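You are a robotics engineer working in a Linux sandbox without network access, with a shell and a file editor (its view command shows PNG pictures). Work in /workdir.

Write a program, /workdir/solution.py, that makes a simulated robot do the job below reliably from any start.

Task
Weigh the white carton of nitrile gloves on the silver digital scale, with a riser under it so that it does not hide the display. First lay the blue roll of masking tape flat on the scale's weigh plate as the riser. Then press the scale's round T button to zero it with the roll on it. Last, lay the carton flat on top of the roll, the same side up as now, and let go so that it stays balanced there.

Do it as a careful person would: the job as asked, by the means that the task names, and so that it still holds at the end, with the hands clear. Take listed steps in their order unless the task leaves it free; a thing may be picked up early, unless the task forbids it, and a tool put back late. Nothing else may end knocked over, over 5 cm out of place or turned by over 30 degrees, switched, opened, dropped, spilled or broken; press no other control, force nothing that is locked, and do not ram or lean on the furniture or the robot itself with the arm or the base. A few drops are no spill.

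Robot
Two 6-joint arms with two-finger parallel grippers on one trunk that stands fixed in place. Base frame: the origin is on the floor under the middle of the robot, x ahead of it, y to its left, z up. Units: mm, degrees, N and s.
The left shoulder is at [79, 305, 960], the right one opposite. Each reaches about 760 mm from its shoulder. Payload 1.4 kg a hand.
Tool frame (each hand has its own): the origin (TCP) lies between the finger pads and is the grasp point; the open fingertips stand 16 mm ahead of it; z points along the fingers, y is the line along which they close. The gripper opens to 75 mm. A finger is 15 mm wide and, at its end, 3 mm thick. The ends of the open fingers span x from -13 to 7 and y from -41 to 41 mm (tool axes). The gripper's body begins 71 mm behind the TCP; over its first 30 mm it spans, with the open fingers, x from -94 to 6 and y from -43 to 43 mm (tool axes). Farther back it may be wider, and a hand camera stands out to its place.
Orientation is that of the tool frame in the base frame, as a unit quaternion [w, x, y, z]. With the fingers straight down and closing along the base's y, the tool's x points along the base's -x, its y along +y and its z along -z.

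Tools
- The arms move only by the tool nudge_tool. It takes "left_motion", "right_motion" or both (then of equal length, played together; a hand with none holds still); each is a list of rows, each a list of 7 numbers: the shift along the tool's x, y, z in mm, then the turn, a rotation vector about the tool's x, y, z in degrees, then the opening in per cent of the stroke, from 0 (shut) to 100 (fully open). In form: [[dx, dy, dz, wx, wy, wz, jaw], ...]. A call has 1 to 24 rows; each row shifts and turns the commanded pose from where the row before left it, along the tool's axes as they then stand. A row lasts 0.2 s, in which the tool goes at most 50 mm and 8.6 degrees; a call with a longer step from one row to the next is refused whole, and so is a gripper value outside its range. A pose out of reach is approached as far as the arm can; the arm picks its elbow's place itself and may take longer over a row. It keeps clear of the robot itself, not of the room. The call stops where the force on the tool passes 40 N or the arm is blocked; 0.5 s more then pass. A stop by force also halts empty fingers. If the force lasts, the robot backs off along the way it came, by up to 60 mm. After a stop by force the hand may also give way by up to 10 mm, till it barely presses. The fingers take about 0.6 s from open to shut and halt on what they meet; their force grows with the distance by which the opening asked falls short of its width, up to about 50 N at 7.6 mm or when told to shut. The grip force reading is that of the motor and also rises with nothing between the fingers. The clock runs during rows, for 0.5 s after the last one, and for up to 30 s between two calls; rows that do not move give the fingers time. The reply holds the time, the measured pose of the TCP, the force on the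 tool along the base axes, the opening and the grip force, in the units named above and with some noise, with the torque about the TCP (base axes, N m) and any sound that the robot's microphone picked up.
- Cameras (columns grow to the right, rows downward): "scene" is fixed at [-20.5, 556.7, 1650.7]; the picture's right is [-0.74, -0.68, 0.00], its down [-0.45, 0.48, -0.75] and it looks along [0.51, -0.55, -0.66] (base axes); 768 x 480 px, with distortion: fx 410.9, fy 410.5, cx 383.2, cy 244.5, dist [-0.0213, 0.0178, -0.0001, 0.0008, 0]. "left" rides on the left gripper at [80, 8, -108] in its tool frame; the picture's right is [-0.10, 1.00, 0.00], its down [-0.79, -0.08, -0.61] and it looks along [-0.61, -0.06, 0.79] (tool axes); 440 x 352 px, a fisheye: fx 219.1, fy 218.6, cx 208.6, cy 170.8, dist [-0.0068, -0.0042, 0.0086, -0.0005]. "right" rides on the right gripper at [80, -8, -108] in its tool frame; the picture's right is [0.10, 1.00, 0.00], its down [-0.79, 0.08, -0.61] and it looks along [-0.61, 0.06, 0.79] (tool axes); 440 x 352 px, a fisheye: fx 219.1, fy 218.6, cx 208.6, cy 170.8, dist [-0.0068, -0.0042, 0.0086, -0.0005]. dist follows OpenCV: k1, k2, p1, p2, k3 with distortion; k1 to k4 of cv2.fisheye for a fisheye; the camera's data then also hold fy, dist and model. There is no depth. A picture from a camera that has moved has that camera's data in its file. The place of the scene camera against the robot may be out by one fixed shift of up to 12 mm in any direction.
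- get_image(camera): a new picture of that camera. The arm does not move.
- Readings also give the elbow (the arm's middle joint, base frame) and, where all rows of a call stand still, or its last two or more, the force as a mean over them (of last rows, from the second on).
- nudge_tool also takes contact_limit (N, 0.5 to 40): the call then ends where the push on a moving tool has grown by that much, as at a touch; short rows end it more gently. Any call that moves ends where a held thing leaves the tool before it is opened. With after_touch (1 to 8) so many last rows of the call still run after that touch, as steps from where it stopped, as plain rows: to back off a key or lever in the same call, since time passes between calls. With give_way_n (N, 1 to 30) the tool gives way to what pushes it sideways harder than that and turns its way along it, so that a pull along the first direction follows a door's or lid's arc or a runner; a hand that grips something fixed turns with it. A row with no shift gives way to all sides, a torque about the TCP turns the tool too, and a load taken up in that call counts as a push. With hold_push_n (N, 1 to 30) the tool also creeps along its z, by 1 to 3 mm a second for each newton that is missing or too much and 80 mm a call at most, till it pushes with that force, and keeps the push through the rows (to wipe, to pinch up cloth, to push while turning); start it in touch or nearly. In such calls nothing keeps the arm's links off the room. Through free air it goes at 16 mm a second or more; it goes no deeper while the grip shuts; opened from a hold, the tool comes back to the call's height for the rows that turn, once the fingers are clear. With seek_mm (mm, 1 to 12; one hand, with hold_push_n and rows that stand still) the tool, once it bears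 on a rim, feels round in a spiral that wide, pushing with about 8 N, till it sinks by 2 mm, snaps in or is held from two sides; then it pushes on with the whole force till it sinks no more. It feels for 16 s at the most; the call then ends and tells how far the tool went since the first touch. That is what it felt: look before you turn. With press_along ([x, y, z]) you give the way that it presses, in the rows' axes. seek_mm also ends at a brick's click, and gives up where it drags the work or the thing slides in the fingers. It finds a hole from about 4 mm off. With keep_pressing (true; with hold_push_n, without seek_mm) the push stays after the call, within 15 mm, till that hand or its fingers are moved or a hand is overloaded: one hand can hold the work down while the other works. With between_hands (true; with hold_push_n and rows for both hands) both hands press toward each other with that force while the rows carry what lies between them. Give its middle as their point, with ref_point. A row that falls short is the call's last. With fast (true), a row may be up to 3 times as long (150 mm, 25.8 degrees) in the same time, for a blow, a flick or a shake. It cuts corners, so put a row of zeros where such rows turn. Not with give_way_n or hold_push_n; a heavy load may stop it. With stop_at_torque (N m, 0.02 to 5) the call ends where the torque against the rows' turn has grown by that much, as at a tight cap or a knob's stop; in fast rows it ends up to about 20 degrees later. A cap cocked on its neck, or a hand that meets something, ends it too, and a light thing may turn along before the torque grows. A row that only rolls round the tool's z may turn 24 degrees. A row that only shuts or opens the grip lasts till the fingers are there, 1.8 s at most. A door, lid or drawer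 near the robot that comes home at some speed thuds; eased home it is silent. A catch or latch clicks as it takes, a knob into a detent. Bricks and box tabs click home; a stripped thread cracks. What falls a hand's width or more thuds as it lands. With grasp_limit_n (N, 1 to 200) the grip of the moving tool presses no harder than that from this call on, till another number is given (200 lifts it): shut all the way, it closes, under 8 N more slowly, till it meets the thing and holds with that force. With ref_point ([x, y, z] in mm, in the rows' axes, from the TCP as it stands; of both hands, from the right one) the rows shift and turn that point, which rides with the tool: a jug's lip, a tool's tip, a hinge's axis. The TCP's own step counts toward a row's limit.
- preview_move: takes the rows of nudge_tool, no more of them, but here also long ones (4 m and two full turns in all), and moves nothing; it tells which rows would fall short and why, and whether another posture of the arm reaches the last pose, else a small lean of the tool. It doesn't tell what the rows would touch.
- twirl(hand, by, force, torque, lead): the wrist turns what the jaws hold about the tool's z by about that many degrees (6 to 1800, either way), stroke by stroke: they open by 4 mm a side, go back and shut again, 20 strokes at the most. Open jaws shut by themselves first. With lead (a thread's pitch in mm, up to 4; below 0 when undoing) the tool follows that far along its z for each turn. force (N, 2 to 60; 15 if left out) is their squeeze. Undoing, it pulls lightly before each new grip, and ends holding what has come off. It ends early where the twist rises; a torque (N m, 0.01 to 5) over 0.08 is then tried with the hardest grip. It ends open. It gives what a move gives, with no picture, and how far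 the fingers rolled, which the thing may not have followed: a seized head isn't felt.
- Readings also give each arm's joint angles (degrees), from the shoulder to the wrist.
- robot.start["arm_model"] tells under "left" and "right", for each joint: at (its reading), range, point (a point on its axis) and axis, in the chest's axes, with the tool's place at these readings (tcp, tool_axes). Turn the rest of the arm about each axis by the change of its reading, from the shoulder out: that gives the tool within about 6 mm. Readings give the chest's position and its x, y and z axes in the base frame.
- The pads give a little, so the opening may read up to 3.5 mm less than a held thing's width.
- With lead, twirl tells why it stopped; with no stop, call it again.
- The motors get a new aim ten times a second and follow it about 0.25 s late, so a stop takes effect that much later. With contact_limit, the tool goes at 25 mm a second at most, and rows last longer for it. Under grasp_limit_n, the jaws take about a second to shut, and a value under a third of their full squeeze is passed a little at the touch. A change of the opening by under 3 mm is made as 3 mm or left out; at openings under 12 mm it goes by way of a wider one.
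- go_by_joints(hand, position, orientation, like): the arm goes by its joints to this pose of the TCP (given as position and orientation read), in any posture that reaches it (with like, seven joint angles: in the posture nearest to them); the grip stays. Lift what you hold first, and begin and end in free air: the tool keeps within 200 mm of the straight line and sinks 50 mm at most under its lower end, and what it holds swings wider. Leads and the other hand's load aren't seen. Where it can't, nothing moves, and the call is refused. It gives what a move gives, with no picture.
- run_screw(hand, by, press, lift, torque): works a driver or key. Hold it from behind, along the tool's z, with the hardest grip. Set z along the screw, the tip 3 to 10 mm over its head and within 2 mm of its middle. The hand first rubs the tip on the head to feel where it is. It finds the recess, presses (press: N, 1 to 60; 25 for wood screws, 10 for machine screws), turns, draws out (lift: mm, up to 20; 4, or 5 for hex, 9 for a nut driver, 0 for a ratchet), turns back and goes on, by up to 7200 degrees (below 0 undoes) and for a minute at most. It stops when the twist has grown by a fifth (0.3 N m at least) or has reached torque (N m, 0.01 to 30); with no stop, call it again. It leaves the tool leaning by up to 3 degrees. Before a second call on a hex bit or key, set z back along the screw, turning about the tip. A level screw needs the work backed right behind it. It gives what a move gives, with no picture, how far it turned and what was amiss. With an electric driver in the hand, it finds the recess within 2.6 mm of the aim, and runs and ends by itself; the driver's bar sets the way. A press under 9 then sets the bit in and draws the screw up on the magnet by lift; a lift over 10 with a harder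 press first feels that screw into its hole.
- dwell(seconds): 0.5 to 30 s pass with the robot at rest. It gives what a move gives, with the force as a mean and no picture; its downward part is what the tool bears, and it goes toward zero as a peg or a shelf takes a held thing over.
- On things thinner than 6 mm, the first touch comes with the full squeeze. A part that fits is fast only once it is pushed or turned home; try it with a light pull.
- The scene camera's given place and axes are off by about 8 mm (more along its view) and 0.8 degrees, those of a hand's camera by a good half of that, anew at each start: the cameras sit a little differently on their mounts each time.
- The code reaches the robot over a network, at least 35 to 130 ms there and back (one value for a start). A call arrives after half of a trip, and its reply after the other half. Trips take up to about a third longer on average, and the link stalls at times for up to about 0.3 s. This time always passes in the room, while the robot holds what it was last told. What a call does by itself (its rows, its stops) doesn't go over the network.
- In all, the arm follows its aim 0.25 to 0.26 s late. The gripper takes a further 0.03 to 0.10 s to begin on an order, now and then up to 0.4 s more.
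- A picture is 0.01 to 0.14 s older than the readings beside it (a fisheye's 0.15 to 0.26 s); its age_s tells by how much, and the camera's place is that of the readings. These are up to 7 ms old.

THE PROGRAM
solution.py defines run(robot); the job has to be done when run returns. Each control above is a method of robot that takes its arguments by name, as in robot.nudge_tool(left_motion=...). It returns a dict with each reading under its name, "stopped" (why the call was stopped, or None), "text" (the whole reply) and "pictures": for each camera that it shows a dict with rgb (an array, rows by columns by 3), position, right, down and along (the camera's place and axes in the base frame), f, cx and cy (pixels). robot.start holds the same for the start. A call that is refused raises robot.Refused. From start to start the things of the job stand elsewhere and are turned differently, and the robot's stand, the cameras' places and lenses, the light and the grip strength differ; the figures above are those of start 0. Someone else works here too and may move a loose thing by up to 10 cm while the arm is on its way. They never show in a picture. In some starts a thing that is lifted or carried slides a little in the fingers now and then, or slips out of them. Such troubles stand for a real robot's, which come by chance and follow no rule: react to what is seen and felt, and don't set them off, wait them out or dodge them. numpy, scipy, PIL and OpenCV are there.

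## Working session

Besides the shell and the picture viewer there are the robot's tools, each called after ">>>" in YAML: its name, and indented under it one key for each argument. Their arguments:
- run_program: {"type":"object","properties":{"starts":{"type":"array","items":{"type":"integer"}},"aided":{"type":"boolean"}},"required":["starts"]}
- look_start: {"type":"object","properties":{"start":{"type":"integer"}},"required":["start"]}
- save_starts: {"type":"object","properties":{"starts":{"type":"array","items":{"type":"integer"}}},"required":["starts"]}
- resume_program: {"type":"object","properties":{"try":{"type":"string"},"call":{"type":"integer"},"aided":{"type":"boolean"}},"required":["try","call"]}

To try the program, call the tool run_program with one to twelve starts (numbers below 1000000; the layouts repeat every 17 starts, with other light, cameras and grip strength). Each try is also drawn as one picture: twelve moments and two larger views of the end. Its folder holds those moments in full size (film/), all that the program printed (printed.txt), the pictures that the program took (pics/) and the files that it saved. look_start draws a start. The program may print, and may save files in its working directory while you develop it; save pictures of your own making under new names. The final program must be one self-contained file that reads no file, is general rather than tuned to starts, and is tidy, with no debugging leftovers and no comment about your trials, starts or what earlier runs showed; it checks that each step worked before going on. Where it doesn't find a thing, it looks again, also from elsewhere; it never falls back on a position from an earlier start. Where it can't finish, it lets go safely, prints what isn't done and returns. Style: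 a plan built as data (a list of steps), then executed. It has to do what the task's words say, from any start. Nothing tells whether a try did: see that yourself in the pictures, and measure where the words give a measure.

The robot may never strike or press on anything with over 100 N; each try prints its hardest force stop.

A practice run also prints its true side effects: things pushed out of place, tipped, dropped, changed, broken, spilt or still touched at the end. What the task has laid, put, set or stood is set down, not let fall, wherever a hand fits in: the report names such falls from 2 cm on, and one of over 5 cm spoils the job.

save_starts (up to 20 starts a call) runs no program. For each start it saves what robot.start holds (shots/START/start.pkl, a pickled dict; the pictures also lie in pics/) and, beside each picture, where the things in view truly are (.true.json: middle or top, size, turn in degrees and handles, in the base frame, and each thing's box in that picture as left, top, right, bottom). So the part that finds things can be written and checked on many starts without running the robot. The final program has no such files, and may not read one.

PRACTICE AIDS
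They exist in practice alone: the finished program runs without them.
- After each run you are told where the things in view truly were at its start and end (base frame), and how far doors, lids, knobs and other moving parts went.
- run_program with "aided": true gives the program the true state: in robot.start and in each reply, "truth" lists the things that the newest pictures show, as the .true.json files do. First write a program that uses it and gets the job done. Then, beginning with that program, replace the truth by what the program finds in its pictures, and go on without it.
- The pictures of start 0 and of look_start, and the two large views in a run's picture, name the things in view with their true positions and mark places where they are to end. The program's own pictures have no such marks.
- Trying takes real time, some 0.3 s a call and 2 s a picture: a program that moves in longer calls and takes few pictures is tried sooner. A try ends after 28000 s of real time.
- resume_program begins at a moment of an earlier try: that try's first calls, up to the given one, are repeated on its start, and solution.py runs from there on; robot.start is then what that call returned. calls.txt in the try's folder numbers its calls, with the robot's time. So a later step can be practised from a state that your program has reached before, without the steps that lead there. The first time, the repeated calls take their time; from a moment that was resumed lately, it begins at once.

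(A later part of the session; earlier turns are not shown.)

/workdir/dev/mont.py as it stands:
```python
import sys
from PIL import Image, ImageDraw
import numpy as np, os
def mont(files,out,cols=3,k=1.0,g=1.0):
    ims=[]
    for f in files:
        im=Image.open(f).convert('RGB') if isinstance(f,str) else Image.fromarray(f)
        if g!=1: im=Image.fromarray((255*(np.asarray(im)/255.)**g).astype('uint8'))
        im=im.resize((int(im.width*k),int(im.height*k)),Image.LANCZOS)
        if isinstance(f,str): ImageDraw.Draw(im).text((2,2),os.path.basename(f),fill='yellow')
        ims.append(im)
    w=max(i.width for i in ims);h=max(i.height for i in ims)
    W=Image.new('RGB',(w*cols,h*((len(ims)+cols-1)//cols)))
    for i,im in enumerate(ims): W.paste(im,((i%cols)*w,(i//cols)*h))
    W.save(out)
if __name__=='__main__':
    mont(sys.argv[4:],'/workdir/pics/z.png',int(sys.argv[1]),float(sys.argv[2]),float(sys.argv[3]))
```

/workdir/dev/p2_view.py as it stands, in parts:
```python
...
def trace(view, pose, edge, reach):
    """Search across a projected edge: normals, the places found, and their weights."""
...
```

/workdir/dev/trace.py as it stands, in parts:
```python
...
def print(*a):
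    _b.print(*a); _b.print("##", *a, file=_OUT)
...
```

```bash
cd /workdir/dev; cat p3_roll.py p4_scale.py p5_carton.py; cat skew.py guard.py trace.py build.sh tv.sh ev.py ed.py
```

```text
# ---------------------------------------------------------------- finding the roll

def roll_edges(view, pose):
    """The outline of the blue tape: from above with the hole in it, from low down only its flank."""
    eye = pose.inv()(view.pose.p)
    near = math.degrees(math.acos(min(1.0, ROLL_RADIUS / math.hypot(eye[0], eye[1]))))
    facing, top = heading(eye), ROLL_HEIGHT * UP
    front = arc(0 * UP, ROLL_RADIUS, facing - near + 5, facing + near - 5, 30)
    right, left = arc(0 * UP, ROLL_RADIUS, facing + near, facing - near, 2)
    lines = [front, polyline([right, right + top], 3)[1:-1], polyline([left + top, left], 3)[1:-1]] * (near > 30)
    if eye[2] > ROLL_HEIGHT + 12:
        lines += [arc(top, ROLL_BLUE_FROM)[::-1], arc(top, ROLL_RADIUS, facing + near + 5, facing - near + 355, 40)]
    else:
        lines.append(front[::-1] + top)
    return [Edge([view.blue / 0.09], line) for line in lines]


def fit_roll(view, guess, doubt):
    reach = view.span(guess.p, 14)
    return fit_edges(view, guess, doubt, roll_edges, narrowing(reach))


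def find_roll(view, expected, half):
    """The roll within `half` of its expected place, lying flat or nearly so, or None."""
    cell, top = 4.0, ROLL_HEIGHT * UP
    frame = level(expected + top)
    blue, seen = view.rectify(view.blue, frame, vec(*half) + ROLL_RADIUS, cell)
    radius = cell * np.hypot(*np.mgrid[-20:21, -20:21])

    def mean(inner, outer):
        band = np.float32((radius >= inner) & (radius <= outer))
        total, count = (cv2.filter2D(a, -1, band, borderType=cv2.BORDER_CONSTANT) for a in (blue * seen, seen))
        return total / np.maximum(count, 0.4 * band.sum())

    spare = vec(0, 0, 10, 6, 6, 0) * view.fisheye
    score = mean(ROLL_BLUE_FROM, ROLL_RADIUS) - 0.7 * mean(0, 32) - 0.3 * mean(66, 80)
    places = [expected] + [place - top for place, value in peaks(score, frame, cell, 3, 30) if value > 0.05]
    found = [fit_roll(view, level(place), level_doubt(view, place, 0.1) + spare) for place in places]
    return max((s for s in found if s.quality > 0.6), key=lambda s: s.quality, default=None)


# ---------------------------------------------------------------- finding and reading the scale

def oblong(middle, half, spacing, corner=0.0):
    """The four sides of a rectangle without their corners, anticlockwise from the near one."""
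    corners = np.array([[-1, 1, 0], [-1, -1, 0], [1, -1, 0], [1, 1, 0], [-1, 1, 0]]) * [*half, 0] + middle
    return [polyline([a + corner * unit(b - a), b - corner * unit(b - a)], spacing)
            for a, b in zip(corners, corners[1:])]


SCALE_SIDES = oblong(SCALE_MIDDLE, SCALE_HALF, 7, SCALE_CORNER)
DISPLAY_SIDES = oblong(DISPLAY, DISPLAY_HALF, 3, 2)
BUTTON_RIM = arc(BUTTON, BUTTON_RADIUS, 0, 345, 24)[::-1]


def scale_edges(view, pose):
    tint = [view.light / 0.12, view.green / 0.015]
    return [*(Edge([view.light / 0.08], side, signed=False) for side in SCALE_SIDES),
            *(Edge(tint, side, signed=False) for side in DISPLAY_SIDES), Edge([view.light / 0.2], BUTTON_RIM)]


def edge_directions(view, frame, half, cell):
    """A square-on picture of the edges as complex numbers: twice their angle, and a length up to 1."""
    slopes = []
    for image in (view.light / 0.02, view.green / 0.004):
        flat, seen = view.rectify(image, frame, half, cell)
        down, across = np.gradient(blur(flat, 0.9, seen))
        slopes.append((across + 1j * down) * cv2.erode(seen, np.ones((3, 3))))
    return np.sum(np.square(slopes), axis=0) / (np.sum(np.abs(slopes) ** 2, axis=0) + 1)


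def scale_stencil(turn, cell, reach):
    """The edge directions that the scale shows about its display, after this turn and change of size."""
    stencil = np.zeros((2 * reach + 1, 2 * reach + 1), complex)
    for lines, share in ((SCALE_SIDES, 0.4), (DISPLAY_SIDES, 0.45), ([BUTTON_RIM], 0.15)):
        for line in lines:
            places = (line - DISPLAY) @ turn.T @ [1, 1j, 0] / cell
            along = np.gradient(places)
            rows, columns = (np.round(part).astype(int) + reach for part in (places.imag, places.real))
            inside = np.abs(places) < reach
            np.add.at(stencil, (rows[inside], columns[inside]),
                      (-share / sum(map(len, lines)) * (along / np.abs(along)) ** 2)[inside])
    return stencil


def scale_guesses(view, expected, half):
    cell, reach = 2.5, 60
    frame = level(expected(DISPLAY))
    field = edge_directions(view, frame, vec(*half) + cell * reach, cell)
    spread = min(0.15, view.height_doubt(frame.p) / abs(view.pose.p[2] - PLATE))
    sizes = 1 + np.arange(-round(spread / 0.04), round(spread / 0.04) + 1) * 0.05
    tries = list(product(range(-40, 41, 4), sizes))
    field = cv2.GaussianBlur(np.float32(np.dstack([field.real, field.imag])), (0, 0), 0.7)
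    scores = []
    for yaw, size in tries:
        stencil = scale_stencil(size * rot_z(yaw), cell, reach)
        scores.append(cv2.matchTemplate(field, np.float32(np.dstack([stencil.real, stencil.imag])), cv2.TM_CCORR))
    best = np.argmax(scores, axis=0)
    for place, value in peaks(np.max(scores, axis=0), frame, cell, 4, 12):
        column, row = np.round((place - frame.p)[:2] / cell + (np.array(best.shape[::-1]) - 1) / 2).astype(int)
        yaw, size = tries[best[row, column]]
        yield level(view.pose.p + (place - view.pose.p) / size - rot_z(yaw) @ DISPLAY, yaw), value


def fit_scale(view, guess):
    reach = view.span(guess(BUTTON), 6)
    return fit_edges(view, guess, level_doubt(view, guess.p, 6), scale_edges, narrowing(reach))


def find_scale(view, expected, half):
    """The scale within `half` of its expected pose, or None."""
    fits = [(value, fit_scale(view, guess)) for guess, value in scale_guesses(view, expected, half)]
    score, best = max(((value * fit.quality, fit) for value, fit in fits), key=lambda f: f[0], default=(0, None))
    TRACE("scale score", score)
    return best if score > 0.27 else None


def lit_width(view, scale):
    """How wide the writing on the display is, or None if it is not all in sight."""
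    cell = 0.75
    light, seen = view.rectify(view.light, scale @ level(DISPLAY), DISPLAY_HALF - [4, 2.5], cell)
    if not seen.all():
        return None
    dark = blur(light, 1.0)
    dark = np.percentile(dark, 85) - dark.min(axis=1)
    inked = np.flatnonzero(dark > 0.45 * dark.max())
    TRACE("display", light, dark.max())
    return cell * np.ptp(inked) if dark.max() > 0.12 else None


# ---------------------------------------------------------------- finding the carton by its print

# The lettering on the carton, drawn in dots from no ink to full ink.
PRODUCT = """
            ..                .
           .##.              ##+ .++                    ..    .++
.#+    +#.  ++   ..          +#. .##                 .+####+  .##
+##+   ##.      .##.          .  .##                +#######. .##
+###+  ##.  ++ .####+ .++++. .+. .##   .+##+       .##+.  .+  .##   .+##+  .++   .++  ++#+.   .+##+.
+####+.##.  ## .####+ .####+ +#+ .##  .#####+      +##.       .##  +###### .##.  ##. ######. .###++
+########.  ##  .##.  .###.  +#+ .##  ##+  ##+     +##    ..  .##  ##+ .##+ +#+ .## +##  +#+++##+.
+##+#####.  ##  .##.  .##.   +#+ .##..###++##+     +##    +#+ .## .##.  +## .##.+#+ +##++##+..####+
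+##..####.  ##. .##.  .##.   +#+ .##..###++++.     .##.   +#+ .## .##.  +#+  #####  +##....   ..+##+
+##  .###.  ##. .##+  .##.   +#+ .##. +##....       +##+.+##+ .##  ##+.+##+  +###+  .##+...  ..++##+
+##   .##.  ##.  +###..##.   +#+ .##. .######       .+######. .##  .#####+    ###.   +#####. +####+.
.+.    .+   .+   .+++  ++.   .+.  ++    .+++.         .++++.   ++    +++.     .+.     ..+..   ....
"""
BRAND = """
                                         .+.
.+   ++                           .#.    .#+
.#+ .#+  ..     ..    .           .#.     .
 +#+#+  +###. .###+ .###+  +####. .#..## .#.
  ###. +#+.##.+#..   ..+#. +#++#+ .#+##. .#.
  +#+  +#  +#..###. .++##+ +#  ## .###+  .#.
  .#.  +#. +#. ..##.+#.+#+ +#  ## .####. .#.
  .#.  .####+ +###+ +#+##+ +#  ## .#..## .#.
   .     ...   ...   ..... ..  ..  .  ... ..
"""


@dataclass
class Face:
    """A printed face: its frame on the carton (x along the text, y up the text), words and stripes."""
    frame: Pose
    half: tuple
    words: list
    stripes: list

    def ink(self, cell):
        x, y = grid(self.half, cell)
        ink = np.zeros_like(x)
        for art, middle, pitch in self.words:
            lines = art.strip("\n").split("\n")
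            width = max(map(len, lines))
            dots = np.array([[" .+#".index(c) / 3 for c in line.ljust(width)] for line in lines])
            ink += ndimage.map_coordinates(dots, [(middle - y) / pitch + (len(lines) - 1) / 2,
                                                  x / pitch + (width - 1) / 2], order=1, mode="grid-constant")
        for low, high in self.stripes:
            ink += np.clip(np.minimum(y - low, high - y) / (cell / 2) + 0.5, 0, 1)
        return halved(ink)


SIDE = Face(Pose(vec(-CARTON_HALF[0], 0, 0), np.array([[0, 0, -1], [-1, 0, 0], [0, 1, 0.0]])), (102, 30),
            [(PRODUCT, -1.75, 1.75), (BRAND, 18.4, 1.75)], [(-33, -25.3), (30, 32)])
TOP = Face(level([0, 0, CARTON_HALF[2]], -90), (102, 27), [(PRODUCT, -2, 1.7)], [])


def detail(image, seen, sigma):
    return (blur(image, sigma, seen) - blur(image, 4 * sigma, seen)) * seen


def search_print(view, face, guess, half, cell):
    """Slide the print over the plane of the face; the best agreement and the carton's pose there."""
    ink = face.ink(cell)
    ink = detail(-ink, np.ones_like(ink), 3 / cell)
    frame = guess @ face.frame
    image, seen = view.rectify(view.red, frame, vec(*half) + face.half, cell)
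    image = detail(image, seen, 3 / cell)

    def slide(a, b):
        return np.maximum(cv2.matchTemplate(a, b, cv2.TM_CCORR), 1e-6)

    share = slide(seen, ink ** 2) / np.sum(ink ** 2)
    energy = slide(image ** 2, np.ones_like(ink)) + 4 * ink.size
    score = slide(image, ink) / np.sqrt(energy * np.sum(ink ** 2) * np.maximum(share, 0.5))
    place, value = (peaks(score, frame, cell, 1, 4 * cell) or [(frame.p, 0.0)])[0]
    return value, guess.shifted(place - frame.p)


def fit_print(view, face, guess, doubt):
    """Move the carton's pose, within `doubt`, till the print agrees with the picture."""
    twist, prior = np.zeros(6), np.diag(1 / np.square(doubt))
    pixel = 1 / view.span(guess(face.frame.p), 1)
    for sigma in np.geomspace(4, max(1.2, 0.7 * pixel), 3):
        cell = min(sigma, 3.0)
        ink = face.ink(cell)
        for _ in range(4):
            seen = view.rectify(view.red, twisted(guess, twist) @ face.frame, face.half, cell)[1]
            wanted = unit(detail(-ink, seen, sigma / cell).ravel() + 1e-9)

            def mismatch(t):
                image = view.rectify(view.red, twisted(guess, t) @ face.frame, face.half, cell)[0]
                return unit(detail(image, seen, sigma / cell).ravel() + 1e-9) - wanted

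            miss, slope = jacobian(mismatch, twist)
            weighted = slope.T * 300 / sigma
            information = weighted @ slope + prior
            twist = twist - np.linalg.solve(information, weighted @ miss + prior @ twist)
    quality = (1 - miss @ miss / 2) * min(1.0, seen.mean() / 0.22)
    return Sighting(twisted(guess, twist), np.linalg.inv(information), float(quality))


def find_carton(view, face, guess, half, depths=(0,), yaws=(0,), rolls=(0,)):
    """The carton, with that face within `half` of the guess in its own plane, or None."""
    normal = guess.R @ face.frame.R[:, 2]
    tries = [guess.turned(rot_z(yaw) @ rot(normal * roll), guess.p).shifted(normal * depth)
             for depth in depths for yaw in yaws for roll in rolls]
    cell = 3.0 if max(half) > 100 else 2.0
    hits = sorted((search_print(view, face, pose, half, cell) for pose in tries), key=lambda hit: -hit[0])
    for value, pose in hits[:3]:
        if value > 0.25:
            tilt = max(view.doubt[1], *rolls)
            found = fit_print(view, face, pose, vec(40, 40, view.height_doubt(pose.p), tilt, tilt, 8))
            TRACE("print", value, found.quality)
            if found.quality > 0.7:
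                return found
    return None


_lay = Job.lay_carton
def _skew_first(self):
    """Test rig: lay the carton askew on the bin first, as someone else might."""
    global squared
    if not hasattr(self, "skewed"):
        self.skewed = True
        rng = np.random.default_rng(int(abs(self.robot.start["left_position"][0] * 1000)))
        keep, take = squared, None
        want_square = rng.random() < 0.35
        for n in range(60):
            offset = level([rng.uniform(-45, 45), rng.uniform(-22, 22), 0], rng.uniform(-30, 30))
            squared = lambda scene: keep(scene) @ offset
            takes = (CartonTake(arm, carton_grip(end, swing, depth, 24), True) for depth in (75, 65, 55) for swing in (20, 10, 30) for arm in self.arms for end in (1, -1))
            take = next((t for t in takes if t.cost(self.scene, 14) == 0), None)
            if not take: continue
            target, mine, squared = squared(self.scene), squared, keep
            after = plan_carton(replace(self.scene, carton=target), self.arms, [])
            squared = mine
            if after and (after.squaring or (n > 30 or not want_square) and (after.grip(TIP)[0] < -10 or abs(after.grip(TIP)[1]) > 85)): break
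        print("RIG", offset.p.round(), round(offset.yaw), take and take.arm.hand)
        try:
            if take and self.face_carton(take):
                self.take_carton(take.grip)
                self.put_down(squared(self.scene))
        finally:
            squared = keep
    _lay(self)
PLAN[5].act = _skew_first


import os as _os, threading as _threading, signal as _signal
_inner_run = run
def run(robot):
    def _late(*a): raise TimeoutError('watchdog')
    try:
        _signal.signal(_signal.SIGALRM, _late); _signal.alarm(900)
    except Exception as e: print('no alarm', e)
    t = _threading.Timer(940, lambda: _os._exit(3)); t.daemon = True; t.start()
    try: _inner_run(robot)
    finally:
        t.cancel()
        try: _signal.alarm(0)
        except Exception: pass


import pickle as _pickle, builtins as _b, time as _time
_LOG = []; _MOVES = []
_OUT = open("trace.txt", "w", buffering=1)
_T0 = _time.time()
def print(*a):
    _b.print(*a); _b.print("##", *a, file=_OUT)
def TRACE(kind, *a):
    print = lambda *x: _b.print(*x, file=_OUT)
    f = lambda v, n=1: str(np.round(np.asarray(v, float), n).tolist()).replace(", ", " ").replace(".0 ", " ").replace(".0]", "]")
    if kind == "move":
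        arm, goal, stopped = a; p = arm.pose
        print(f" t{arm.readings['t']:.0f} {arm.hand[0]}", f(goal.p, 0), "err", f(p.p - goal.p), f(rotvec(p.R @ goal.R.T)), "sl%.0f" % arm.slack(goal), "w%.1f" % arm.opening, stopped or "", "SHORT" if any("reach" in k for k in arm.readings) else "", arm.readings.pop("heard", None) or "")
        for k in [k for k in arm.readings if "reach" in k]: del arm.readings[k]
    elif kind == "adapt":
        arm, turned, miss = a
        _MOVES.append(dict(hand=arm.hand, t=arm.readings["t"], aim=arm.kinematics.inverse(arm.aim)[0], joints=arm.joints, sense=arm.sense, turned=turned, miss=miss, weight=arm.weight, give=arm.give(arm.joints), bias=arm.bias, friction=arm.friction))
    elif kind == "grip": print(" grip", a[0].jaw, a[0].opening, a[0].reading("finger_force"))
    elif kind == "look":
        arm, picture, view = a
        _LOG.append(dict(hand=arm.hand, picture=picture, pose=(view.pose.p, view.pose.R), doubt=view.doubt, clear=view.clear > .5, tool=(arm.pose.p, arm.pose.R), opening=arm.opening, t=arm.readings["t"], joints=arm.joints, offsets=arm.offsets))
        print(f"  look #{len(_LOG) - 1}")
    elif kind == "snap": a[0].look()
    elif kind == "learn": print("   learn", f(a[2]), "off", f(a[0].offsets))
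    elif kind == "found": print("   found", a[0], *((f(a[1].pose.p), f(rotvec(a[1].pose.R)), "q%.2f" % a[1].quality) if a[1] else ("NONE",)))
    elif kind == "held":
        job, s = a
        if s:
            was = job.arm.pose @ job.load.held
            print("   held", job.load.name, f(s.pose.p), "moved", f(s.pose.p - was.p), f(rotvec(s.pose.R @ was.R.T)), "q%.2f" % s.quality, "w", job.arm.opening)
        else: print("   held NONE w", job.arm.opening)
    elif kind == "display": pass
    elif kind == "print":
        if a[1] < .9: print("   print", f(a, 2))
    elif kind == "step": print("STEP", a[0], "real %.0f" % (_time.time() - _T0))
    else: print("  ", kind, *[f(x, 2) if isinstance(x, (np.ndarray, float)) else x for x in a])

_plain_run = run
def run(robot):
    try: _plain_run(robot)
    finally: _pickle.dump(_LOG, open("views.pkl", "wb")); _pickle.dump(_MOVES, open("moves.pkl", "wb"))
#!/bin/bash
# dev build (default), skew test rig, or final build
cd /workdir/dev
if [ "$1" = final ]; then cat p[0-8]_*.py | grep -v 'TRACE(' > ../solution.py
elif [ -n "$1" ]; then cat p[0-8]_*.py $1.py trace.py guard.py > ../solution.py
else cat p[0-8]_*.py trace.py guard.py > ../solution.py; fi
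python3 -m py_compile ../solution.py && wc -l ../solution.py
#!/bin/bash
grep -v "learn\|^ grip [0-9]\|fingers [lr]" /workdir/runs/$1/trace.txt | awk '/^  look/{printf "%s",$2;next}{print}' | sed 's/  */ /g'
"""summary of notable things in traces"""
import sys,glob,re,numpy as np
for d in sorted(glob.glob(f'/workdir/runs/{sys.argv[1]}*')):
    out=[];last={};step=''
    for l in open(d+'/trace.txt'):
        n=[float(x) for x in re.findall(r'-?\d+\.?\d*',l)]
        if l.startswith('STEP'): step=l.split()[3] if len(l.split())>3 else ''
        if l.startswith('##') and 'Done' not in l and 'not worked' not in l: out.append(l[3:].strip()[16:130])
        if 'NONE' in l: out.append(l.strip().replace('found ','no ').replace(' NONE','')+'@'+step)
        m=re.match(r'\s+found (\w+) \[',l)
        if m:
            p=np.array(n[:2]);k=m[1]
            if k in last and np.linalg.norm(p-last[k])>30: out.append(f'{k} jump {(p-last[k]).round()}')
            last[k]=p
        m=re.match(r'\s+held (\w+) \[',l)
        if m:
            last.pop(m[1],None)
            if np.linalg.norm(n[3:6])>6 or np.linalg.norm(n[6:9])>4: out.append(f'{m[1]} slid {n[3:6]} {n[6:9]} q{n[9]}')
        if 'shift' in l[:10] and (np.linalg.norm(n[:2])>3 or abs(n[3])>2) : out.append(l.strip())
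        if 'grip plan' in l: out.append(re.sub(r"array|[(),']|\.(?=[ \]])",'',l.strip()[10:]).replace('  ',' '))
        if 'width' in l: out.append('w'+str([round(x) for x in n if x!=64])+l.split(']')[-1].strip())
        m=re.match(r' t(\d+) \w \[.*?\] err \[(.*?)\]',l)
        if m and 'click' not in l:
            e=np.array(m[2].split(),float)
            if np.linalg.norm(e)>12: out.append(f't{m[1]} err {e}')
        if 'SHORT' in l or 'thud' in l: out.append(l.strip()[:120])
    o=[x for i,x in enumerate(out) if i==0 or x!=out[i-1]]
    print(d.split('/')[-1],' | '.join(o))
def sub(path, old, new):
    s=open(path).read(); assert s.count(old)==1, (path, s.count(old), old); open(path,'w').write(s.replace(old,new))
def between(path, a, b, new):
    s=open(path).read(); assert s.count(a)>=1,(path,a); i=s.index(a); j=s.index(b,i+1) if b else len(s); open(path,'w').write(s[:i]+new+s[j:])
```

```bash
cd /workdir/dev; ./tv.sh 023_start34 | tail -120
```

```text
 shift [2.93 -4.03 0] 0.12
 grip plan None
 t246 r [317 -261 1170] err [0.5 0.5 -1.2] [-0.2 0.2 0] sl1 w75.0 
#37 found carton [624.5 -206.6 1098.4] [-0.8 0.3 0.9] q0.95
 grip plan None
 t251 r [317 -257 1170] err [0 1.3 1.7] [0.2 -0.2 0.2] sl1 w75.0 
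#38 found carton [623.7 -203.7 1098] [-0.9 0.3 0.8] q0.95
 grip plan None
 t255 r [316 -256 1170] err [-0.6 -0.7 1.8] [-0.1 -0.4 0.2] sl1 w75.0 
#39 found carton [624.4 -204 1098.2] [-1 0.5 0.9] q0.95
 grip plan None
 t259 r [316 -256 1170] err [1 0.8 -2.2] [0.1 0.6 -0] sl1 w75.0 
#40 found carton [625.3 -202.3 1096.7] [-0.5 0.8 1.4] q0.95
 grip plan None
 t264 r [316 -256 1170] err [-0.9 -0.5 -0.3] [-0.1 -0 0.1] sl1 w75.0 
#41 found carton [625.8 -201.8 1098.8] [-0.4 -0.3 1.6] q0.95
 grip plan None
 t270 r [316 -255 1170] err [-0.8 -0.1 -0.3] [-0.1 0.1 0.1] sl1 w75.0 
#42 found carton [624.8 -201.6 1098.8] [-0.6 -0.6 1.3] q0.95
 grip plan None
 t274 r [316 -255 1170] err [1.2 0.4 -0.7] [-0.1 0 0.1] sl1 w75.0 
#43 found carton [624.4 -202 1098.8] [-0.5 0.4 1.1] q0.95
 grip plan None
 t280 r [316 -255 1170] err [-0.3 -0.8 0.9] [0.1 -0.3 -0.2] sl1 w75.0 
#44 found carton [623.9 -204.2 1098.5] [-0.5 0.3 0.7] q0.95
## While trying to lay the carton on the roll: no grip on the carton is within reach.
## This has not worked yet: lay the carton on the roll.
 t284 r [316 -256 1171] err [0 0 0] [0 0 0] sl1 w75.0 relax 
STEP lay the carton on the roll real 455
 found carton [594.8 -219.8 1098.5] [-0.6 -0.3 -0.1] q0.93
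 shift [2.92 -4.01 0] 0.11
 grip plan None
 t289 r [317 -261 1170] err [1 0.2 -1.3] [-0.1 0.2 0] sl1 w75.0 
#45 found carton [623 -204.3 1098.1] [-0.7 0.1 0.5] q0.95
 grip plan None
 t294 r [316 -256 1170] err [-0.4 -0.5 0.9] [-0.1 -0.2 -0] sl1 w75.0 
#46 found carton [623.1 -201.4 1097.9] [-0.5 0.5 1] q0.95
 grip plan None
 t299 r [316 -255 1170] err [0.5 1.5 0.2] [0 -0.1 -0] sl0 w75.0 
#47 found carton [624.3 -200.1 1097.7] [-0.4 0.6 1.3] q0.95
 grip plan None
 t303 r [316 -255 1170] err [0.7 0.9 0.2] [0 -0.1 -0.1] sl0 w75.0 
#48 found carton [624.2 -201.4 1097.9] [-0.4 0.5 1.1] q0.95
 grip plan None
 t309 r [316 -255 1170] err [1 -0.6 0.3] [0 -0.1 0] sl0 w75.0 
#49 found carton [624.2 -202 1098.2] [-0.4 0.3 1] q0.95
 grip plan None
 t313 r [316 -255 1170] err [1 -0.3 0.3] [0 -0.1 -0.1] sl0 w75.0 
#50 found carton [624.2 -203.2 1098.2] [-0.4 0.2 0.8] q0.95
 grip plan None
 t318 r [316 -256 1170] err [1 0.1 0.6] [0 -0.1 -0] sl0 w75.0 
#51 found carton [624.2 -203 1097.7] [-0.4 0.4 0.8] q0.95
 grip plan None
 t322 r [316 -256 1170] err [0.5 -0.4 1.1] [0.1 -0.4 -0.1] sl0 w75.0 
#52 found carton [624.7 -202.3 1097.7] [-0.3 0.7 1] q0.95
## While trying to lay the carton on the roll: no grip on the carton is within reach.
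## This has not worked yet: lay the carton on the roll.
 t326 r [317 -256 1171] err [0 0 0] [0 0 0] sl0 w75.0 relax 
STEP lay the carton on the roll real 539
 found carton [594.7 -219.9 1098.7] [-0.6 -0.3 -0.1] q0.93
 shift [2.92 -4.02 0] 0.13
 grip plan None
 t332 r [317 -261 1170] err [0.3 0.1 0.4] [-0 -0.1 0.1] sl0 w75.0 
#53 found carton [624.1 -201.9 1099.3] [-0.2 -1 1.3] q0.94
 grip plan None
 t337 r [316 -255 1170] err [0.2 -0.3 -0] [0.1 0 -0.1] sl0 w75.0 
#54 found carton [623.4 -199.7 1097.3] [-0.3 0.4 1.3] q0.95
 grip plan None
 t343 r [316 -254 1170] err [-0.1 1.8 -0.4] [0.3 0.2 0.1] sl0 w75.0 
#55 found carton [624 -199.8 1097.9] [-0.3 0.6 1.3] q0.95
 grip plan None
 t348 r [316 -254 1170] err [0.3 -0.6 -1.1] [-0.1 0.3 -0] sl0 w75.0 
#56 found carton [623.9 -201.9 1097.7] [-0.4 0.5 0.9] q0.95
 grip plan None
 t352 r [316 -255 1170] err [0.1 -0.4 -0.7] [-0.2 0.2 0] sl0 w75.0 
#57 found carton [624.6 -202.2 1097.7] [-0.3 0.5 1.1] q0.95
 grip plan None
 t356 r [316 -256 1170] err [-1 0.8 -0] [0.2 -0.1 -0.2] sl0 w75.0 
#58 found carton [625.3 -200.6 1098.8] [-0 -0.8 1.6] q0.95
 grip plan None
 t360 r [316 -255 1170] err [-0 0.2 0.1] [0.2 -0.1 0.1] sl0 w75.0 
#59 found carton [625.2 -200.6 1098.6] [-0 -0.5 1.4] q0.95
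 grip plan None
 t365 r [316 -255 1170] err [2 0 -1.3] [-0.1 0.2 0.1] sl0 w75.0 
#60 found carton [624 -200.8 1098.2] [-0.2 0.2 1.2] q0.95
## While trying to lay the carton on the roll: no grip on the carton is within reach.
## This has not worked yet: lay the carton on the roll.
 t369 r [318 -255 1169] err [0 0 0] [0 0 0] sl0 w75.0 relax 
STEP lay the carton on the roll real 622
 found carton [594.7 -219.9 1098.7] [-0.6 -0.3 -0.1] q0.94
 shift [2.93 -4.02 0] 0.11
 grip plan None
 t375 r [317 -261 1170] err [-0.5 -0.2 1] [-0.1 -0.3 -0.1] sl0 w75.0 
#61 found carton [624.2 -202.2 1098.7] [-0.3 -0.8 1.1] q0.95
 grip plan None
 t381 r [316 -255 1170] err [1.2 -0.1 -1.8] [0 0.5 0] sl0 w75.0 
#62 found carton [623.3 -199.2 1097.4] [-0.3 0.3 1.2] q0.95
 grip plan None
 t386 r [316 -254 1170] err [-0.1 0.7 -0.8] [-0 0.3 0.2] sl0 w75.0 
#63 found carton [623.9 -198.8 1097.4] [-0 0.7 1.6] q0.95
 grip plan None
 t391 r [316 -254 1170] err [0.2 -0.6 -0.2] [0 0.1 -0.1] sl0 w75.0 
#64 found carton [623.9 -201.6 1098.4] [-0.2 0.5 1] q0.96
 grip plan None
 t396 r [316 -255 1170] err [-0.1 0 -0.3] [-0 0.1 -0] sl0 w75.0 
#65 found carton [623.7 -201.8 1098] [-0.3 0.2 0.8] q0.95
 grip plan None
 t402 r [316 -255 1170] err [-0.6 -0.3 1.1] [0.1 -0.2 -0.2] sl0 w75.0 
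#66 found carton [624.3 -201.3 1098] [-0.3 0.5 0.8] q0.95
 grip plan None
 t407 r [316 -255 1170] err [0.7 -0.5 0.2] [-0 -0.1 -0.2] sl0 w75.0 
#67 found carton [624.5 -200.3 1097.7] [-0.2 0.4 1.4] q0.95
 grip plan None
 t413 r [316 -255 1170] err [0.8 1.3 -1.4] [-0 0.3 0.3] sl0 w75.0 
#68 found carton [623.8 -197.7 1097.2] [-0.1 0.6 1.6] q0.95
## While trying to lay the carton on the roll: no grip on the carton is within reach.
## This has not worked yet: lay the carton on the roll.
 t416 r [317 -253 1169] err [0 0 0] [0 0 0] sl0 w75.0 relax 
 t419 r [301 -397 1030] err [0.3 -0.7 1.5] [0 -0.2 -0.5] sl32 w75.0 
## Not done: lay the carton on the roll; take the hands clear.
```

```bash
cd /workdir/dev; ./tv.sh 023_start34 | head -150 | cut -c1-150; ls /workdir/runs/023_start34; cat /workdir/runs/023_start34/printed.txt | head -30
```

```text
STEP look over the bench real 0
 scale score 0.52
 found scale [591.3 75.3 957.7] [0.3 0.1 0.2] q0.86
 found roll [623.5 253.1 936.7] [0.4 -0.3 0] q1.00
 found carton [591.9 -215.8 1098.5] [-0.6 -0.3 -0.2] q0.94
 shift [0 0 0] -0.0
STEP raise the hands real 8
 t6 l [289 376 1010] err [-0.3 -0.2 -1.7] [-0.2 0.6 0] sl5 w75.0 
 t9 l [301 397 1130] err [-1.8 0 1.2] [0 -0.2 -0.1] sl13 w75.0 
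 t11 r [291 -378 1010] err [-1.3 -0 -1.7] [0.1 0.1 -0] sl5 w75.0 
 t14 r [301 -397 1130] err [-1.2 -0.1 1.3] [-0.1 -0.5 0] sl14 w75.0 
STEP find the scale, the roll and the carton real 23
STEP lay the roll on the weigh plate real 23
 t16 r [301 -397 1030] err [-0.8 -0.2 0] [0.1 -0.1 -0.2] sl35 w75.0 
 t20 l [504 263 1075] err [0.3 0.2 1.6] [-0.1 -0.1 0.3] sl16 w75.0 
#0 found roll [613.6 240.3 923.1] [0 2.3 -0] q1.00
 t22 l [453 134 1093] err [-1.4 0.5 -4] [0.4 0.5 -0.5] sl13 w75.0 
#1 scale score 0.46
 found scale [588.1 69.6 957.5] [0.2 1.2 -1.7] q0.80
 take RollTake(side=1, tilt=40, yaw=-6.081399729727235, lean=0)
 t27 l [548 289 1061] err [0.2 -1.2 3.1] [0.1 -0.5 0.2] sl34 w48.1 
#2 found roll [628.4 244.4 941.7] [0.2 -0.6 -0] q1.00
 t29 l [609 291 1003] err [-2.6 -2 0.7] [-0 0.5 0] sl34 w48.1 
 t30 l [609 291 1003] err [-1.7 -0.5 -0.5] [-0 0.5 0] sl34 w48.1 
#3 found roll [530 251.7 944] [-0.7 0.9 0] q0.94
 t32 l [518 300 1003] err [5.2 0.2 -0.8] [0.2 -0.5 0] sl49 w48.1 
 t33 l [518 300 1003] err [-1.7 0.3 -1] [0.1 0.3 -0.3] sl49 w48.1 
#4 found roll [535.3 249.2 939.3] [0.4 -0.4 0] q0.98
 t35 l [540 295 961] err [1.1 0.7 3.5] [-0.1 -0.1 -0.1] sl58 w48.1 
#5 found roll [535.7 247 940.1] [0.4 0 0] q0.92
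 t39 l [518 295 1003] err [-2.8 -0.4 -3.5] [0.1 0.7 -0.1] sl50 w17.3 
#6 held roll [514.3 248.2 975.1] moved [4.5 -0.1 -3.3] [-0.1 -2.6 0] q0.99 w 17.3
 t42 l [567 114 1012] err [-1.8 -0.7 1.7] [-0.3 -0.1 0.2] sl26 w17.3 
#7 held roll [549.4 69.1 989.5] moved [-0.8 -0 0.2] [-0.2 0.4 0] q0.98 w 17.3
 scale score 0.36
 found scale [600.2 69.8 963.9] [0.6 -3.9 -0.7] q0.75
 t45 l [595 115 1002] err [1.8 -0.1 6.7] [-0.2 -0.3 0.2] sl10 w17.3 
#8 held roll [581.3 70.8 984.7] moved [0.1 -0 -0.1] [0.1 0.1 0] q0.95 w 17.3
 t46 l [600 113 990] err [1.4 1 -1.3] [0.1 -0.3 0.4] sl13 w17.3 
 t48 l [603 113 977] err [-0.8 1.4 5.6] [-0.3 -0.3 0.1] sl16 w17.3 
 t50 l [602 114 983] err [0 0 0] [0 0 0] sl17 w17.3 relax 
 t53 l [581 121 1025] err [-0.2 0.1 -3] [0.3 0.5 -0.1] sl14 w48.3 
 t55 l [477 117 1090] err [2.1 0.5 2.1] [-0.3 -0.5 0] sl9 w48.3 
#9 scale score 0.42
 found scale [579.2 66.8 947] [-0.3 3.1 -2.1] q0.71
 found roll [585.1 65.7 957.2] [-0.6 0.7 -0] q1.00
 offset [-1.29 -0.99 -2.02]
STEP zero the scale with its T button real 92
 t59 l [440 43 1050] err [-0 0.4 -4.4] [0.6 0.4 -0.1] sl10 w0.0 
#10 scale score 0.41
 found scale [592.8 68.4 955.8] [-0.1 1.7 -1.1] q0.72
 t63 l [491 17 1008] err [-2.9 0.4 -3.7] [0.2 0.4 -0.1] sl-2 w0.0 
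 t64 l [491 17 1008] err [-4.6 1.4 -8.4] [0.5 1.2 -0] sl-2 w0.0 
 t65 l [491 17 1008] err [-2.6 1 -4.3] [0.3 0.1 -0] sl-2 w0.0 
 t66 l [491 17 1008] err [-5.1 2.8 -3] [0.6 0.8 -0] sl-2 w0.0 
#11 scale score 0.39
 found scale [598.9 72.6 961.3] [0.2 0.9 0.1] q0.70
 t68 l [498 16 994] err [-0.7 -0.8 0.6] [-0 -0.1 -0.1] sl-0 w0.0 
#12 scale score 0.38
 found scale [600.6 72.4 956.9] [0 0.9 0.4] q0.71
 t71 l [499 16 988] err [-0.9 -1.1 2.6] [-0.1 0 -0] sl2 w0.0 click
 t72 l [499 16 988] err [-0.6 0.2 -0.7] [0 0.2 0.1] sl2 w0.0 
 t77 l [499 16 967] err [-1.3 0.8 13.2] [-0.7 -0.8 0.2] sl13 w0.0 click
#13 t80 l [499 16 1004] err [-6.9 4.5 -10.5] [0.8 1.4 0.1] sl-6 w0.0 
 t81 l [457 44 1049] err [-2.4 1.4 -3.9] [0.4 0.7 -0.1] sl5 w0.0 
#14 scale score 0.18
 found scale NONE
 found roll [612.1 60.7 989.3] [-2.6 -4.1 0] q1.00
 t84 l [464 130 1094] err [0.5 -1.5 1.6] [-0.3 -0.2 -0.1] sl11 w0.0 
#15 scale score 0.35
 found scale [583 78.5 934.2] [1.2 2.1 0.6] q0.66
 found roll [589 69 944.4] [-0.5 1.5 -0] q1.00
 offset [1.59 -5.45 0.6]
 width [np.float64(30.0)] click
STEP lay the carton on the roll real 136
## RIG [-32. -3. 0.] 11 right
 t90 l [301 397 1030] err [0.1 -0.7 4.6] [0.2 -0.3 0.4] sl34 w0.0 
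 t98 r [428 -346 1098] err [2.5 0.7 -2.3] [0.3 0.2 -0.1] sl28 w75.0 
 found carton [592 -215.8 1098.5] [-0.6 -0.3 -0.2] q0.94
 shift [0 -0.02 0] 0.0
#16 found carton [631.4 -227.2 1082.6] [-0.6 2.1 -4.4] q0.98
 t102 r [509 -350 1098] err [1.1 0.8 1.7] [-0.1 -0 0.3] sl29 w75.0 
 found carton [591.6 -216 1099] [-0.7 -0.2 -0.2] q0.93
 shift [-0.03 -0.06 0] -0.04
#17 found carton [627.4 -217.4 1095.3] [-0.7 1.2 -2.5] q0.99
 t105 r [508 -344 1098] err [-0.9 0.3 0.9] [-0.1 -0.2 0.3] sl30 w75.0 
 t107 r [580 -357 1098] err [-0.2 2.3 2.3] [-0.3 -0.3 -0.1] sl30 w75.0 
 t108 r [585 -350 1098] err [-0.1 0.9 -0.3] [0 -0 0.2] sl30 w75.0 
#18 found carton [623.3 -209.3 1098.2] [-0.4 0.6 -1.6] q0.98
 miss [1.74 -6.57 -1.39]
 t110 r [590 -334 1098] err [1.2 -0 -0.4] [0 0.2 -0.1] sl30 w75.0 
#19 found carton [624.2 -209.8 1097.2] [-0.3 0.7 -2.6] q0.98
 miss [2.55 0.07 -0.41]
 t112 r [600 -319 1098] err [0.2 -0.7 0.7] [0.1 -0.2 0.1] sl30 w75.0 
#20 found carton [621.9 -210.5 1098.2] [-0 0.3 -3.2] q0.98
 miss [3.42 -0.11 0.39]
 t114 r [608 -305 1098] err [-1.1 -0.4 -0.7] [-0 -0.1 0.3] sl30 w75.0 
#21 found carton [620.7 -210.7 1098.2] [0 0.3 -3.6] q0.98
 miss [0.64 -0.11 -0.95]
#22 held carton [620.8 -209.5 1095.3] moved [-1.3 1.2 -2.1] [-0.1 2 1.2] q0.97 w 64.2
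 t119 r [608 -306 1158] err [2.7 -0.8 -0] [-0.1 -0.5 -0.3] sl29 w64.2 
 t122 r [593 -309 1158] err [-2.1 0.3 1.9] [-0.1 -0.1 -0] sl29 w64.2 
 t126 r [593 -309 1108] err [0.1 -0.3 1.9] [-0 -0.3 -0] sl29 w64.2 
 t129 r [593 -309 1095] err [-0.7 -0.6 2.9] [0.1 -0.3 0.2] sl29 w64.0 
 t131 r [593 -309 1099] err [0 0 0] [0 0 0] sl28 w64.0 relax 
 t135 r [571 -350 1098] err [0 -0.4 -2] [-0 0.3 -0] sl28 w75.0 
 t137 r [463 -361 1093] err [0 1.3 -0.9] [-0.2 -0.1 -0.1] sl27 w75.0 
 found carton [558.3 -218.9 1098] [-0.6 -0.4 10.6] q0.95
 shift [-33.89 -3.5 0] 10.82
 grip plan ('right', array([14., 88., 0.]), -20, True)
 t147 r [317 -338 1130] err [-1 -0.2 -0.4] [-0 -0 -0] sl11 w75.0 
 t154 r [373 -120 1098] err [0.9 1.4 -1.2] [0 0.2 0] sl21 w75.0 
 found carton [558.1 -219.1 1098.3] [-0.6 -0.4 10.6] q0.95
 shift [-33.92 -3.53 0] 10.79
#23 found carton [565 -237.1 1092.5] [1.9 1.5 8.4] q0.99
 t158 r [434 -123 1097] err [-0.1 -1.8 1.6] [0.4 -0.3 0.1] sl27 w75.0 
 found carton [557.9 -219.3 1098.7] [-0.7 -0.4 10.5] q0.95
 shift [-33.89 -3.58 0] 10.75
#24 found carton [563.3 -234.1 1097.1] [0.9 1.6 7.7] q0.99
 t162 r [433 -119 1098] err [0.2 -0.5 -0.9] [-0 0 -0.2] sl26 w75.0 
 t164 r [517 -97 1098] err [-0.5 -0.3 1.2] [-0.2 -0 -0.1] sl27 w75.0 
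 t165 r [523 -104 1098] err [0.2 1 1.2] [-0.4 -0.1 0] sl27 w75.0 
#25 found carton [557.2 -227.9 1100.1] [0.5 0.5 7.1] q0.98
 miss [5 -5.49 -1.52]
 t166 r [527 -104 1098] err [0.5 0.6 0.3] [0.4 -0.2 0.1] sl27 w75.0 
#26 found carton [558 -227 1097.4] [0.3 0.4 7.1] q0.98
 miss [0.87 0.75 0.64]
 t168 r [539 -118 1098] err [1.1 0.4 2] [-0 -0.3 -0] sl27 w75.0 
#27 found carton [559 -225 1097.7] [0.2 0.6 7.2] q0.98
 miss [0.27 -1.65 1.77]
 t169 r [548 -125 1098] err [1.1 0 -0.7] [-0 0.3 0.1] sl27 w75.0 
#28 found carton [559.3 -224.4 1097.4] [0.2 0.6 6.6] q0.98
 miss [-0.07 -0.37 -0.4]
#29 held carton [559.5 -224.9 1096.3] moved [0.4 -0.8 -1.1] [0.2 1.5 -0.4] q0.98 w 64.2
 t174 r [549 -125 1136] err [0.4 -0.3 -3.9] [-0.8 0.7 -0] sl26 w64.2 
 t178 r [601 -123 1136] err [-3 0.1 3.4] [0.4 -0.3 -0.4] sl25 w64.2 
 t181 r [601 -123 1108] err [-1 -0.8 0.4] [-0.2 0 -0.3] sl25 w64.2 
 t185 r [601 -123 1095] err [-0.5 -0.2 1.8] [0.3 -0.2 -0.1] sl25 w64.2 
 t187 r [600 -123 1097] err [0 0 0] [0 0 0] sl25 w64.2 relax 
 t191 r [579 -88 1097] err [-0.1 -1 0] [0.1 0.3 0.2] sl25 w75.0 
 t193 r [457 -84 1093] err [1.8 0.3 -2.4] [-0.1 0.2 0.1] sl14 w75.0 
 found carton [594.3 -220.3 1099.4] [-0.7 -0.3 -0.2] q0.94
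 shift [2.9 -4.11 0] 0.05
 grip plan None
 t204 r [289 -176 1130] err [-0.1 0.7 0.6] [0.1 -0.2 0.2] sl11 w75.0 
 t206 r [317 -261 1170] err [1.7 0.7 -2.3] [0.2 0.5 -0.4] sl1 w75.0 
#30 found carton [625.9 -234.2 1088.4] [-4.5 0.9 -1.2] q0.95
 grip plan None
 t211 r [318 -264 1170] err [0.8 -0.1 0.5] [0 -0.1 -0.1] sl1 w75.0 
#31 found carton [625.8 -222.3 1095.9] [-2.9 0.4 -0.6] q0.95
calls.txt
film
film.png
moves.pkl
pics
printed.txt
solution.py
trace.txt
views.pkl
RIG [-32.  -3.   0.] 11 right
While trying to lay the carton on the roll: no grip on the carton is within reach.
This has not worked yet: lay the carton on the roll.
While trying to lay the carton on the roll: no grip on the carton is within reach.
This has not worked yet: lay the carton on the roll.
While trying to lay the carton on the roll: no grip on the carton is within reach.
This has not worked yet: lay the carton on the roll.
While trying to lay the carton on the roll: no grip on the carton is within reach.
This has not worked yet: lay the carton on the roll.
While trying to lay the carton on the roll: no grip on the carton is within reach.
This has not worked yet: lay the carton on the roll.
Not done: lay the carton on the roll; take the hands clear.
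```

```bash
cd /workdir/dev; grep -n -A3 "look #1[0-5]$" /workdir/runs/023_start34/trace.txt | cut -c1-150; python3 - <<'E'
import glob,re,numpy as np
# innovations by kind
rows=[]
for d in sorted(glob.glob('/workdir/runs/02[0-3]*')):
    kind=None;step=''
    for l in open(d+'/trace.txt'):
        if l.startswith('STEP'): step=l.split()[1]+l.split()[3]
        m=re.match(r'\s+found (\w+) \[',l)
        if m: kind=m[1]
        m=re.match(r'\s+learn \[(.*?)\] off \[(.*?)\]',l)
        if m: rows.append((d[-11:],step,kind,*map(float,m[1].split())))
import collections
g=collections.defaultdict(list)
for r in rows: g[r[1],r[2]].append(r[3:])
for k,v in g.items():
    v=np.abs(v); print(k,len(v),np.percentile(v,50,axis=0),np.percentile(v,90,axis=0).round(1),v.max(0))
E
```

```text
75:  look #10
76-   scale score 0.41
77-   found scale [592.8 68.4 955.8] [-0.1 1.7 -1.1] q0.72
78-   learn [2.2 0.1 -1.7] off [-0 -0.6 -1.1 -1 0.3 1.2]
--
83:  look #11
84-   scale score 0.39
85-   found scale [598.9 72.6 961.3] [0.2 0.9 0.1] q0.70
86-   learn [-3.3 -0.2 -0.9] off [-0 0 -1.4 -1.4 0.4 1.4]
--
88:  look #12
89-   scale score 0.38
90-   found scale [600.6 72.4 956.9] [0 0.9 0.4] q0.71
91-   learn [1.1 -0 -0.9] off [-0 0.1 -1.6 -1.7 0.6 1.5]
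--
95:  look #13
96- t80 l [499 16 1004] err [-6.9 4.5 -10.5] [0.8 1.4 0.1] sl-6 w0.0   
97- t81 l [457 44 1049] err [-2.4 1.4 -3.9] [0.4 0.7 -0.1] sl5 w0.0   
98:  look #14
99-   scale score 0.18
100-   found scale NONE
101-   found roll [612.1 60.7 989.3] [-2.6 -4.1 0] q1.00
--
104:  look #15
105-   scale score 0.35
106-   found scale [583 78.5 934.2] [1.2 2.1 0.6] q0.66
107-   learn [23.8 -1.2 -2.1] off [0 0.6 -0.9 -1 -0.1 1.7]
('layroll', 'roll') 171 [0.8 0.2 0.4] [5.6 1.4 1.9] [20.4  3.4  6.3]
('layroll', 'scale') 78 [1.85 0.5  0.6 ] [5.5 1.  1.9] [14.5  2.   3.9]
('zeroscale', 'scale') 128 [1.6 0.3 0.5] [5.  1.1 1.8] [42.3  2.9  4.8]
('zeroscale', 'roll') 25 [0.9 0.8 0.9] [3.4 2.1 1.5] [31.3  2.9  4.1]
('laycarton', 'carton') 265 [0.4 0.2 0.3] [3.5 1.  1.1] [15.6  4.6  2.4]
('laycarton', 'roll') 25 [1.6 0.2 1.1] [3.4 1.5 1.9] [12.1  2.3  3.2]
('findscale,', 'roll') 1 [5.3 0.5 3.9] [5.3 0.5 3.9] [5.3 0.5 3.9]
('laycarton', 'scale') 2 [7.95 0.35 2.05] [14.2  0.4  2.4] [15.7  0.4  2.5]
('findscale,', 'scale') 1 [3.9 3.9 4.4] [3.9 3.9 4.4] [3.9 3.9 4.4]
```

```bash
cd /workdir/dev; sed -n 98,112p /workdir/runs/023_start34/trace.txt | cut -c1-150; cat vt.py | head -40; grep -l "learn \[-\?[2-9][0-9]\." /workdir/runs/02[0-3]*/trace.txt; grep -B3 "learn \[-\?[2-9][0-9]\." /workdir/runs/02[0-3]*/trace.txt | cut -c14-150
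```

```text
  look #14
   scale score 0.18
   found scale NONE
   found roll [612.1 60.7 989.3] [-2.6 -4.1 0] q1.00
   learn [-31.3 2.6 4.1] off [-0 0.7 0.8 -0.7 0.4 1.7]
 t84 l [464 130 1094] err [0.5 -1.5 1.6] [-0.3 -0.2 -0.1] sl11 w0.0   
  look #15
   scale score 0.35
   found scale [583 78.5 934.2] [1.2 2.1 0.6] q0.66
   learn [23.8 -1.2 -2.1] off [0 0.6 -0.9 -1 -0.1 1.7]
   found roll [589 69 944.4] [-0.5 1.5 -0] q1.00
   learn [13.6 0.5 -1.5] off [-0 0.6 -1.4 -1.2 -0.2 1.4]
   offset [1.59 -5.45 0.6]
   width [np.float64(30.0)] click
STEP lay the carton on the roll real 136
"""vision test helpers"""
import pickle,glob,sys,time
src=''.join(open(f).read() for f in sorted(glob.glob('/workdir/dev/p[1-7]_*.py')))
exec(compile(src,'parts','exec'))
from mont import mont
from kin import load,truth
def logs(pat):
    out=[]
    for f in sorted(glob.glob(f'/workdir/runs/{pat}/log.pkl')):
        for r in pickle.load(open(f,'rb')): r['run']=f.split('/')[-2];out.append(r)
    return out
def hand_of(r):
    h=r['cam'];st=r['state'];o=st[h+'_orientation'];return Pose(vec(*st[h+'_position']),Rotation.from_quat([*o[1:],o[0]]).as_matrix())
def view_of(r,mask=True):
    pic=r['pictures'][r['cam']]
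    if r['cam']=='scene': return View(pic,camera_pose(pic),(18,1))
    v=View(pic,camera_pose(pic),(12,3.5));H=hand_of(r);w=r['state'][r['cam']+'_gripper_width']
    if mask:
        for side in(-1,1): v.hide(H(finger(np.vstack([FINGER_BACK,FINGER_PAD,[[7,0,16],[7,0,-65]]]),side,w)),7)
        v.clear[245:]=0
    return v
def tr(r): return {t['name']:t for t in r['truth']}
def scenes():
    return [dict(cam='scene',run=str(s),tag='start',pictures=load(s)['pictures'],truth=list(truth(s).values())) for s in range(57)]
def overlay(r,v,lines,k=2):
    im=cv2.resize(r['pictures'][r['cam']]['rgb'],None,fx=k,fy=k,interpolation=cv2.INTER_CUBIC)
    for L in lines:
        for u in (v.project(L)+.5)*k-.5: cv2.circle(im,tuple(int(x) for x in np.round(np.clip(u,-999,9999))),1,(255,0,0),-1)
    cv2.putText(im,r['run']+' '+r['tag'],(5,20),0,.6,(255,255,0),2)
    return im
def TRACE(*a): pass
def looks(run):
    return pickle.load(open(f'/workdir/runs/{run}/views.pkl','rb'))
def view_at(L):
    v=View(L['picture'],Pose(*L['pose']),L['doubt']);v.clear=np.float32(L['clear']);return v
def shown(L,lines=(),k=2,tag='',flip=True,g=0.8):
    v=view_at(L);im=(255*(np.asarray(L['picture']['rgb'])/255.)**g).astype('uint8')
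    im=cv2.resize(im,None,fx=k,fy=k,interpolation=cv2.INTER_CUBIC)
    for P in lines:
        for u in (v.project(P)+.5)*k-.5: cv2.circle(im,tuple(int(x) for x in np.round(np.clip(u,-999,9999))),1,(255,0,0),-1)
/workdir/runs/020_start17/trace.txt
/workdir/runs/021_start27/trace.txt
/workdir/runs/023_start34/trace.txt
/020_start17/trace.txt- t16 l [492 274 1075] err [0.1 -1.3 0.3] [-0.4 -0.2 -0.6] sl18 w75.0   
/020_start17/trace.txt-  look #0
/020_start17/trace.txt-   found roll [614.4 239.6 919.6] [-0 2.5 -0] q0.94
/020_start17/trace.txt:   learn [20.4 0 -2.5] off [0 -0.9 -1.1 -0.8 0.1 -0]

/021_start27/trace.txt-  look #18
/021_start27/trace.txt-   scale score 0.22
/021_start27/trace.txt-   found scale [550.2 -82.5 915.7] [-1.8 4.6 -18.8] q0.61
/021_start27/trace.txt:   learn [42.3 1 -4.8] off [-0 0 -1.6 -0.2 -0.3 0.9]

/021_start27/trace.txt-  look #24
/021_start27/trace.txt-   scale score 0.25
/021_start27/trace.txt-   found scale [531.8 -5.8 983.5] [1.1 -2.2 2.2] q0.64
/021_start27/trace.txt:   learn [-25.5 -1.1 2.2] off [-0 0.5 -1.9 1.6 0.8 0]

/023_start34/trace.txt-   scale score 0.18
/023_start34/trace.txt-   found scale NONE
/023_start34/trace.txt-   found roll [612.1 60.7 989.3] [-2.6 -4.1 0] q1.00
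/023_start34/trace.txt:   learn [-31.3 2.6 4.1] off [-0 0.7 0.8 -0.7 0.4 1.7]

/023_start34/trace.txt-  look #15
/023_start34/trace.txt-   scale score 0.35
/023_start34/trace.txt-   found scale [583 78.5 934.2] [1.2 2.1 0.6] q0.66
/023_start34/trace.txt:   learn [23.8 -1.2 -2.1] off [0 0.6 -0.9 -1 -0.1 1.7]
```

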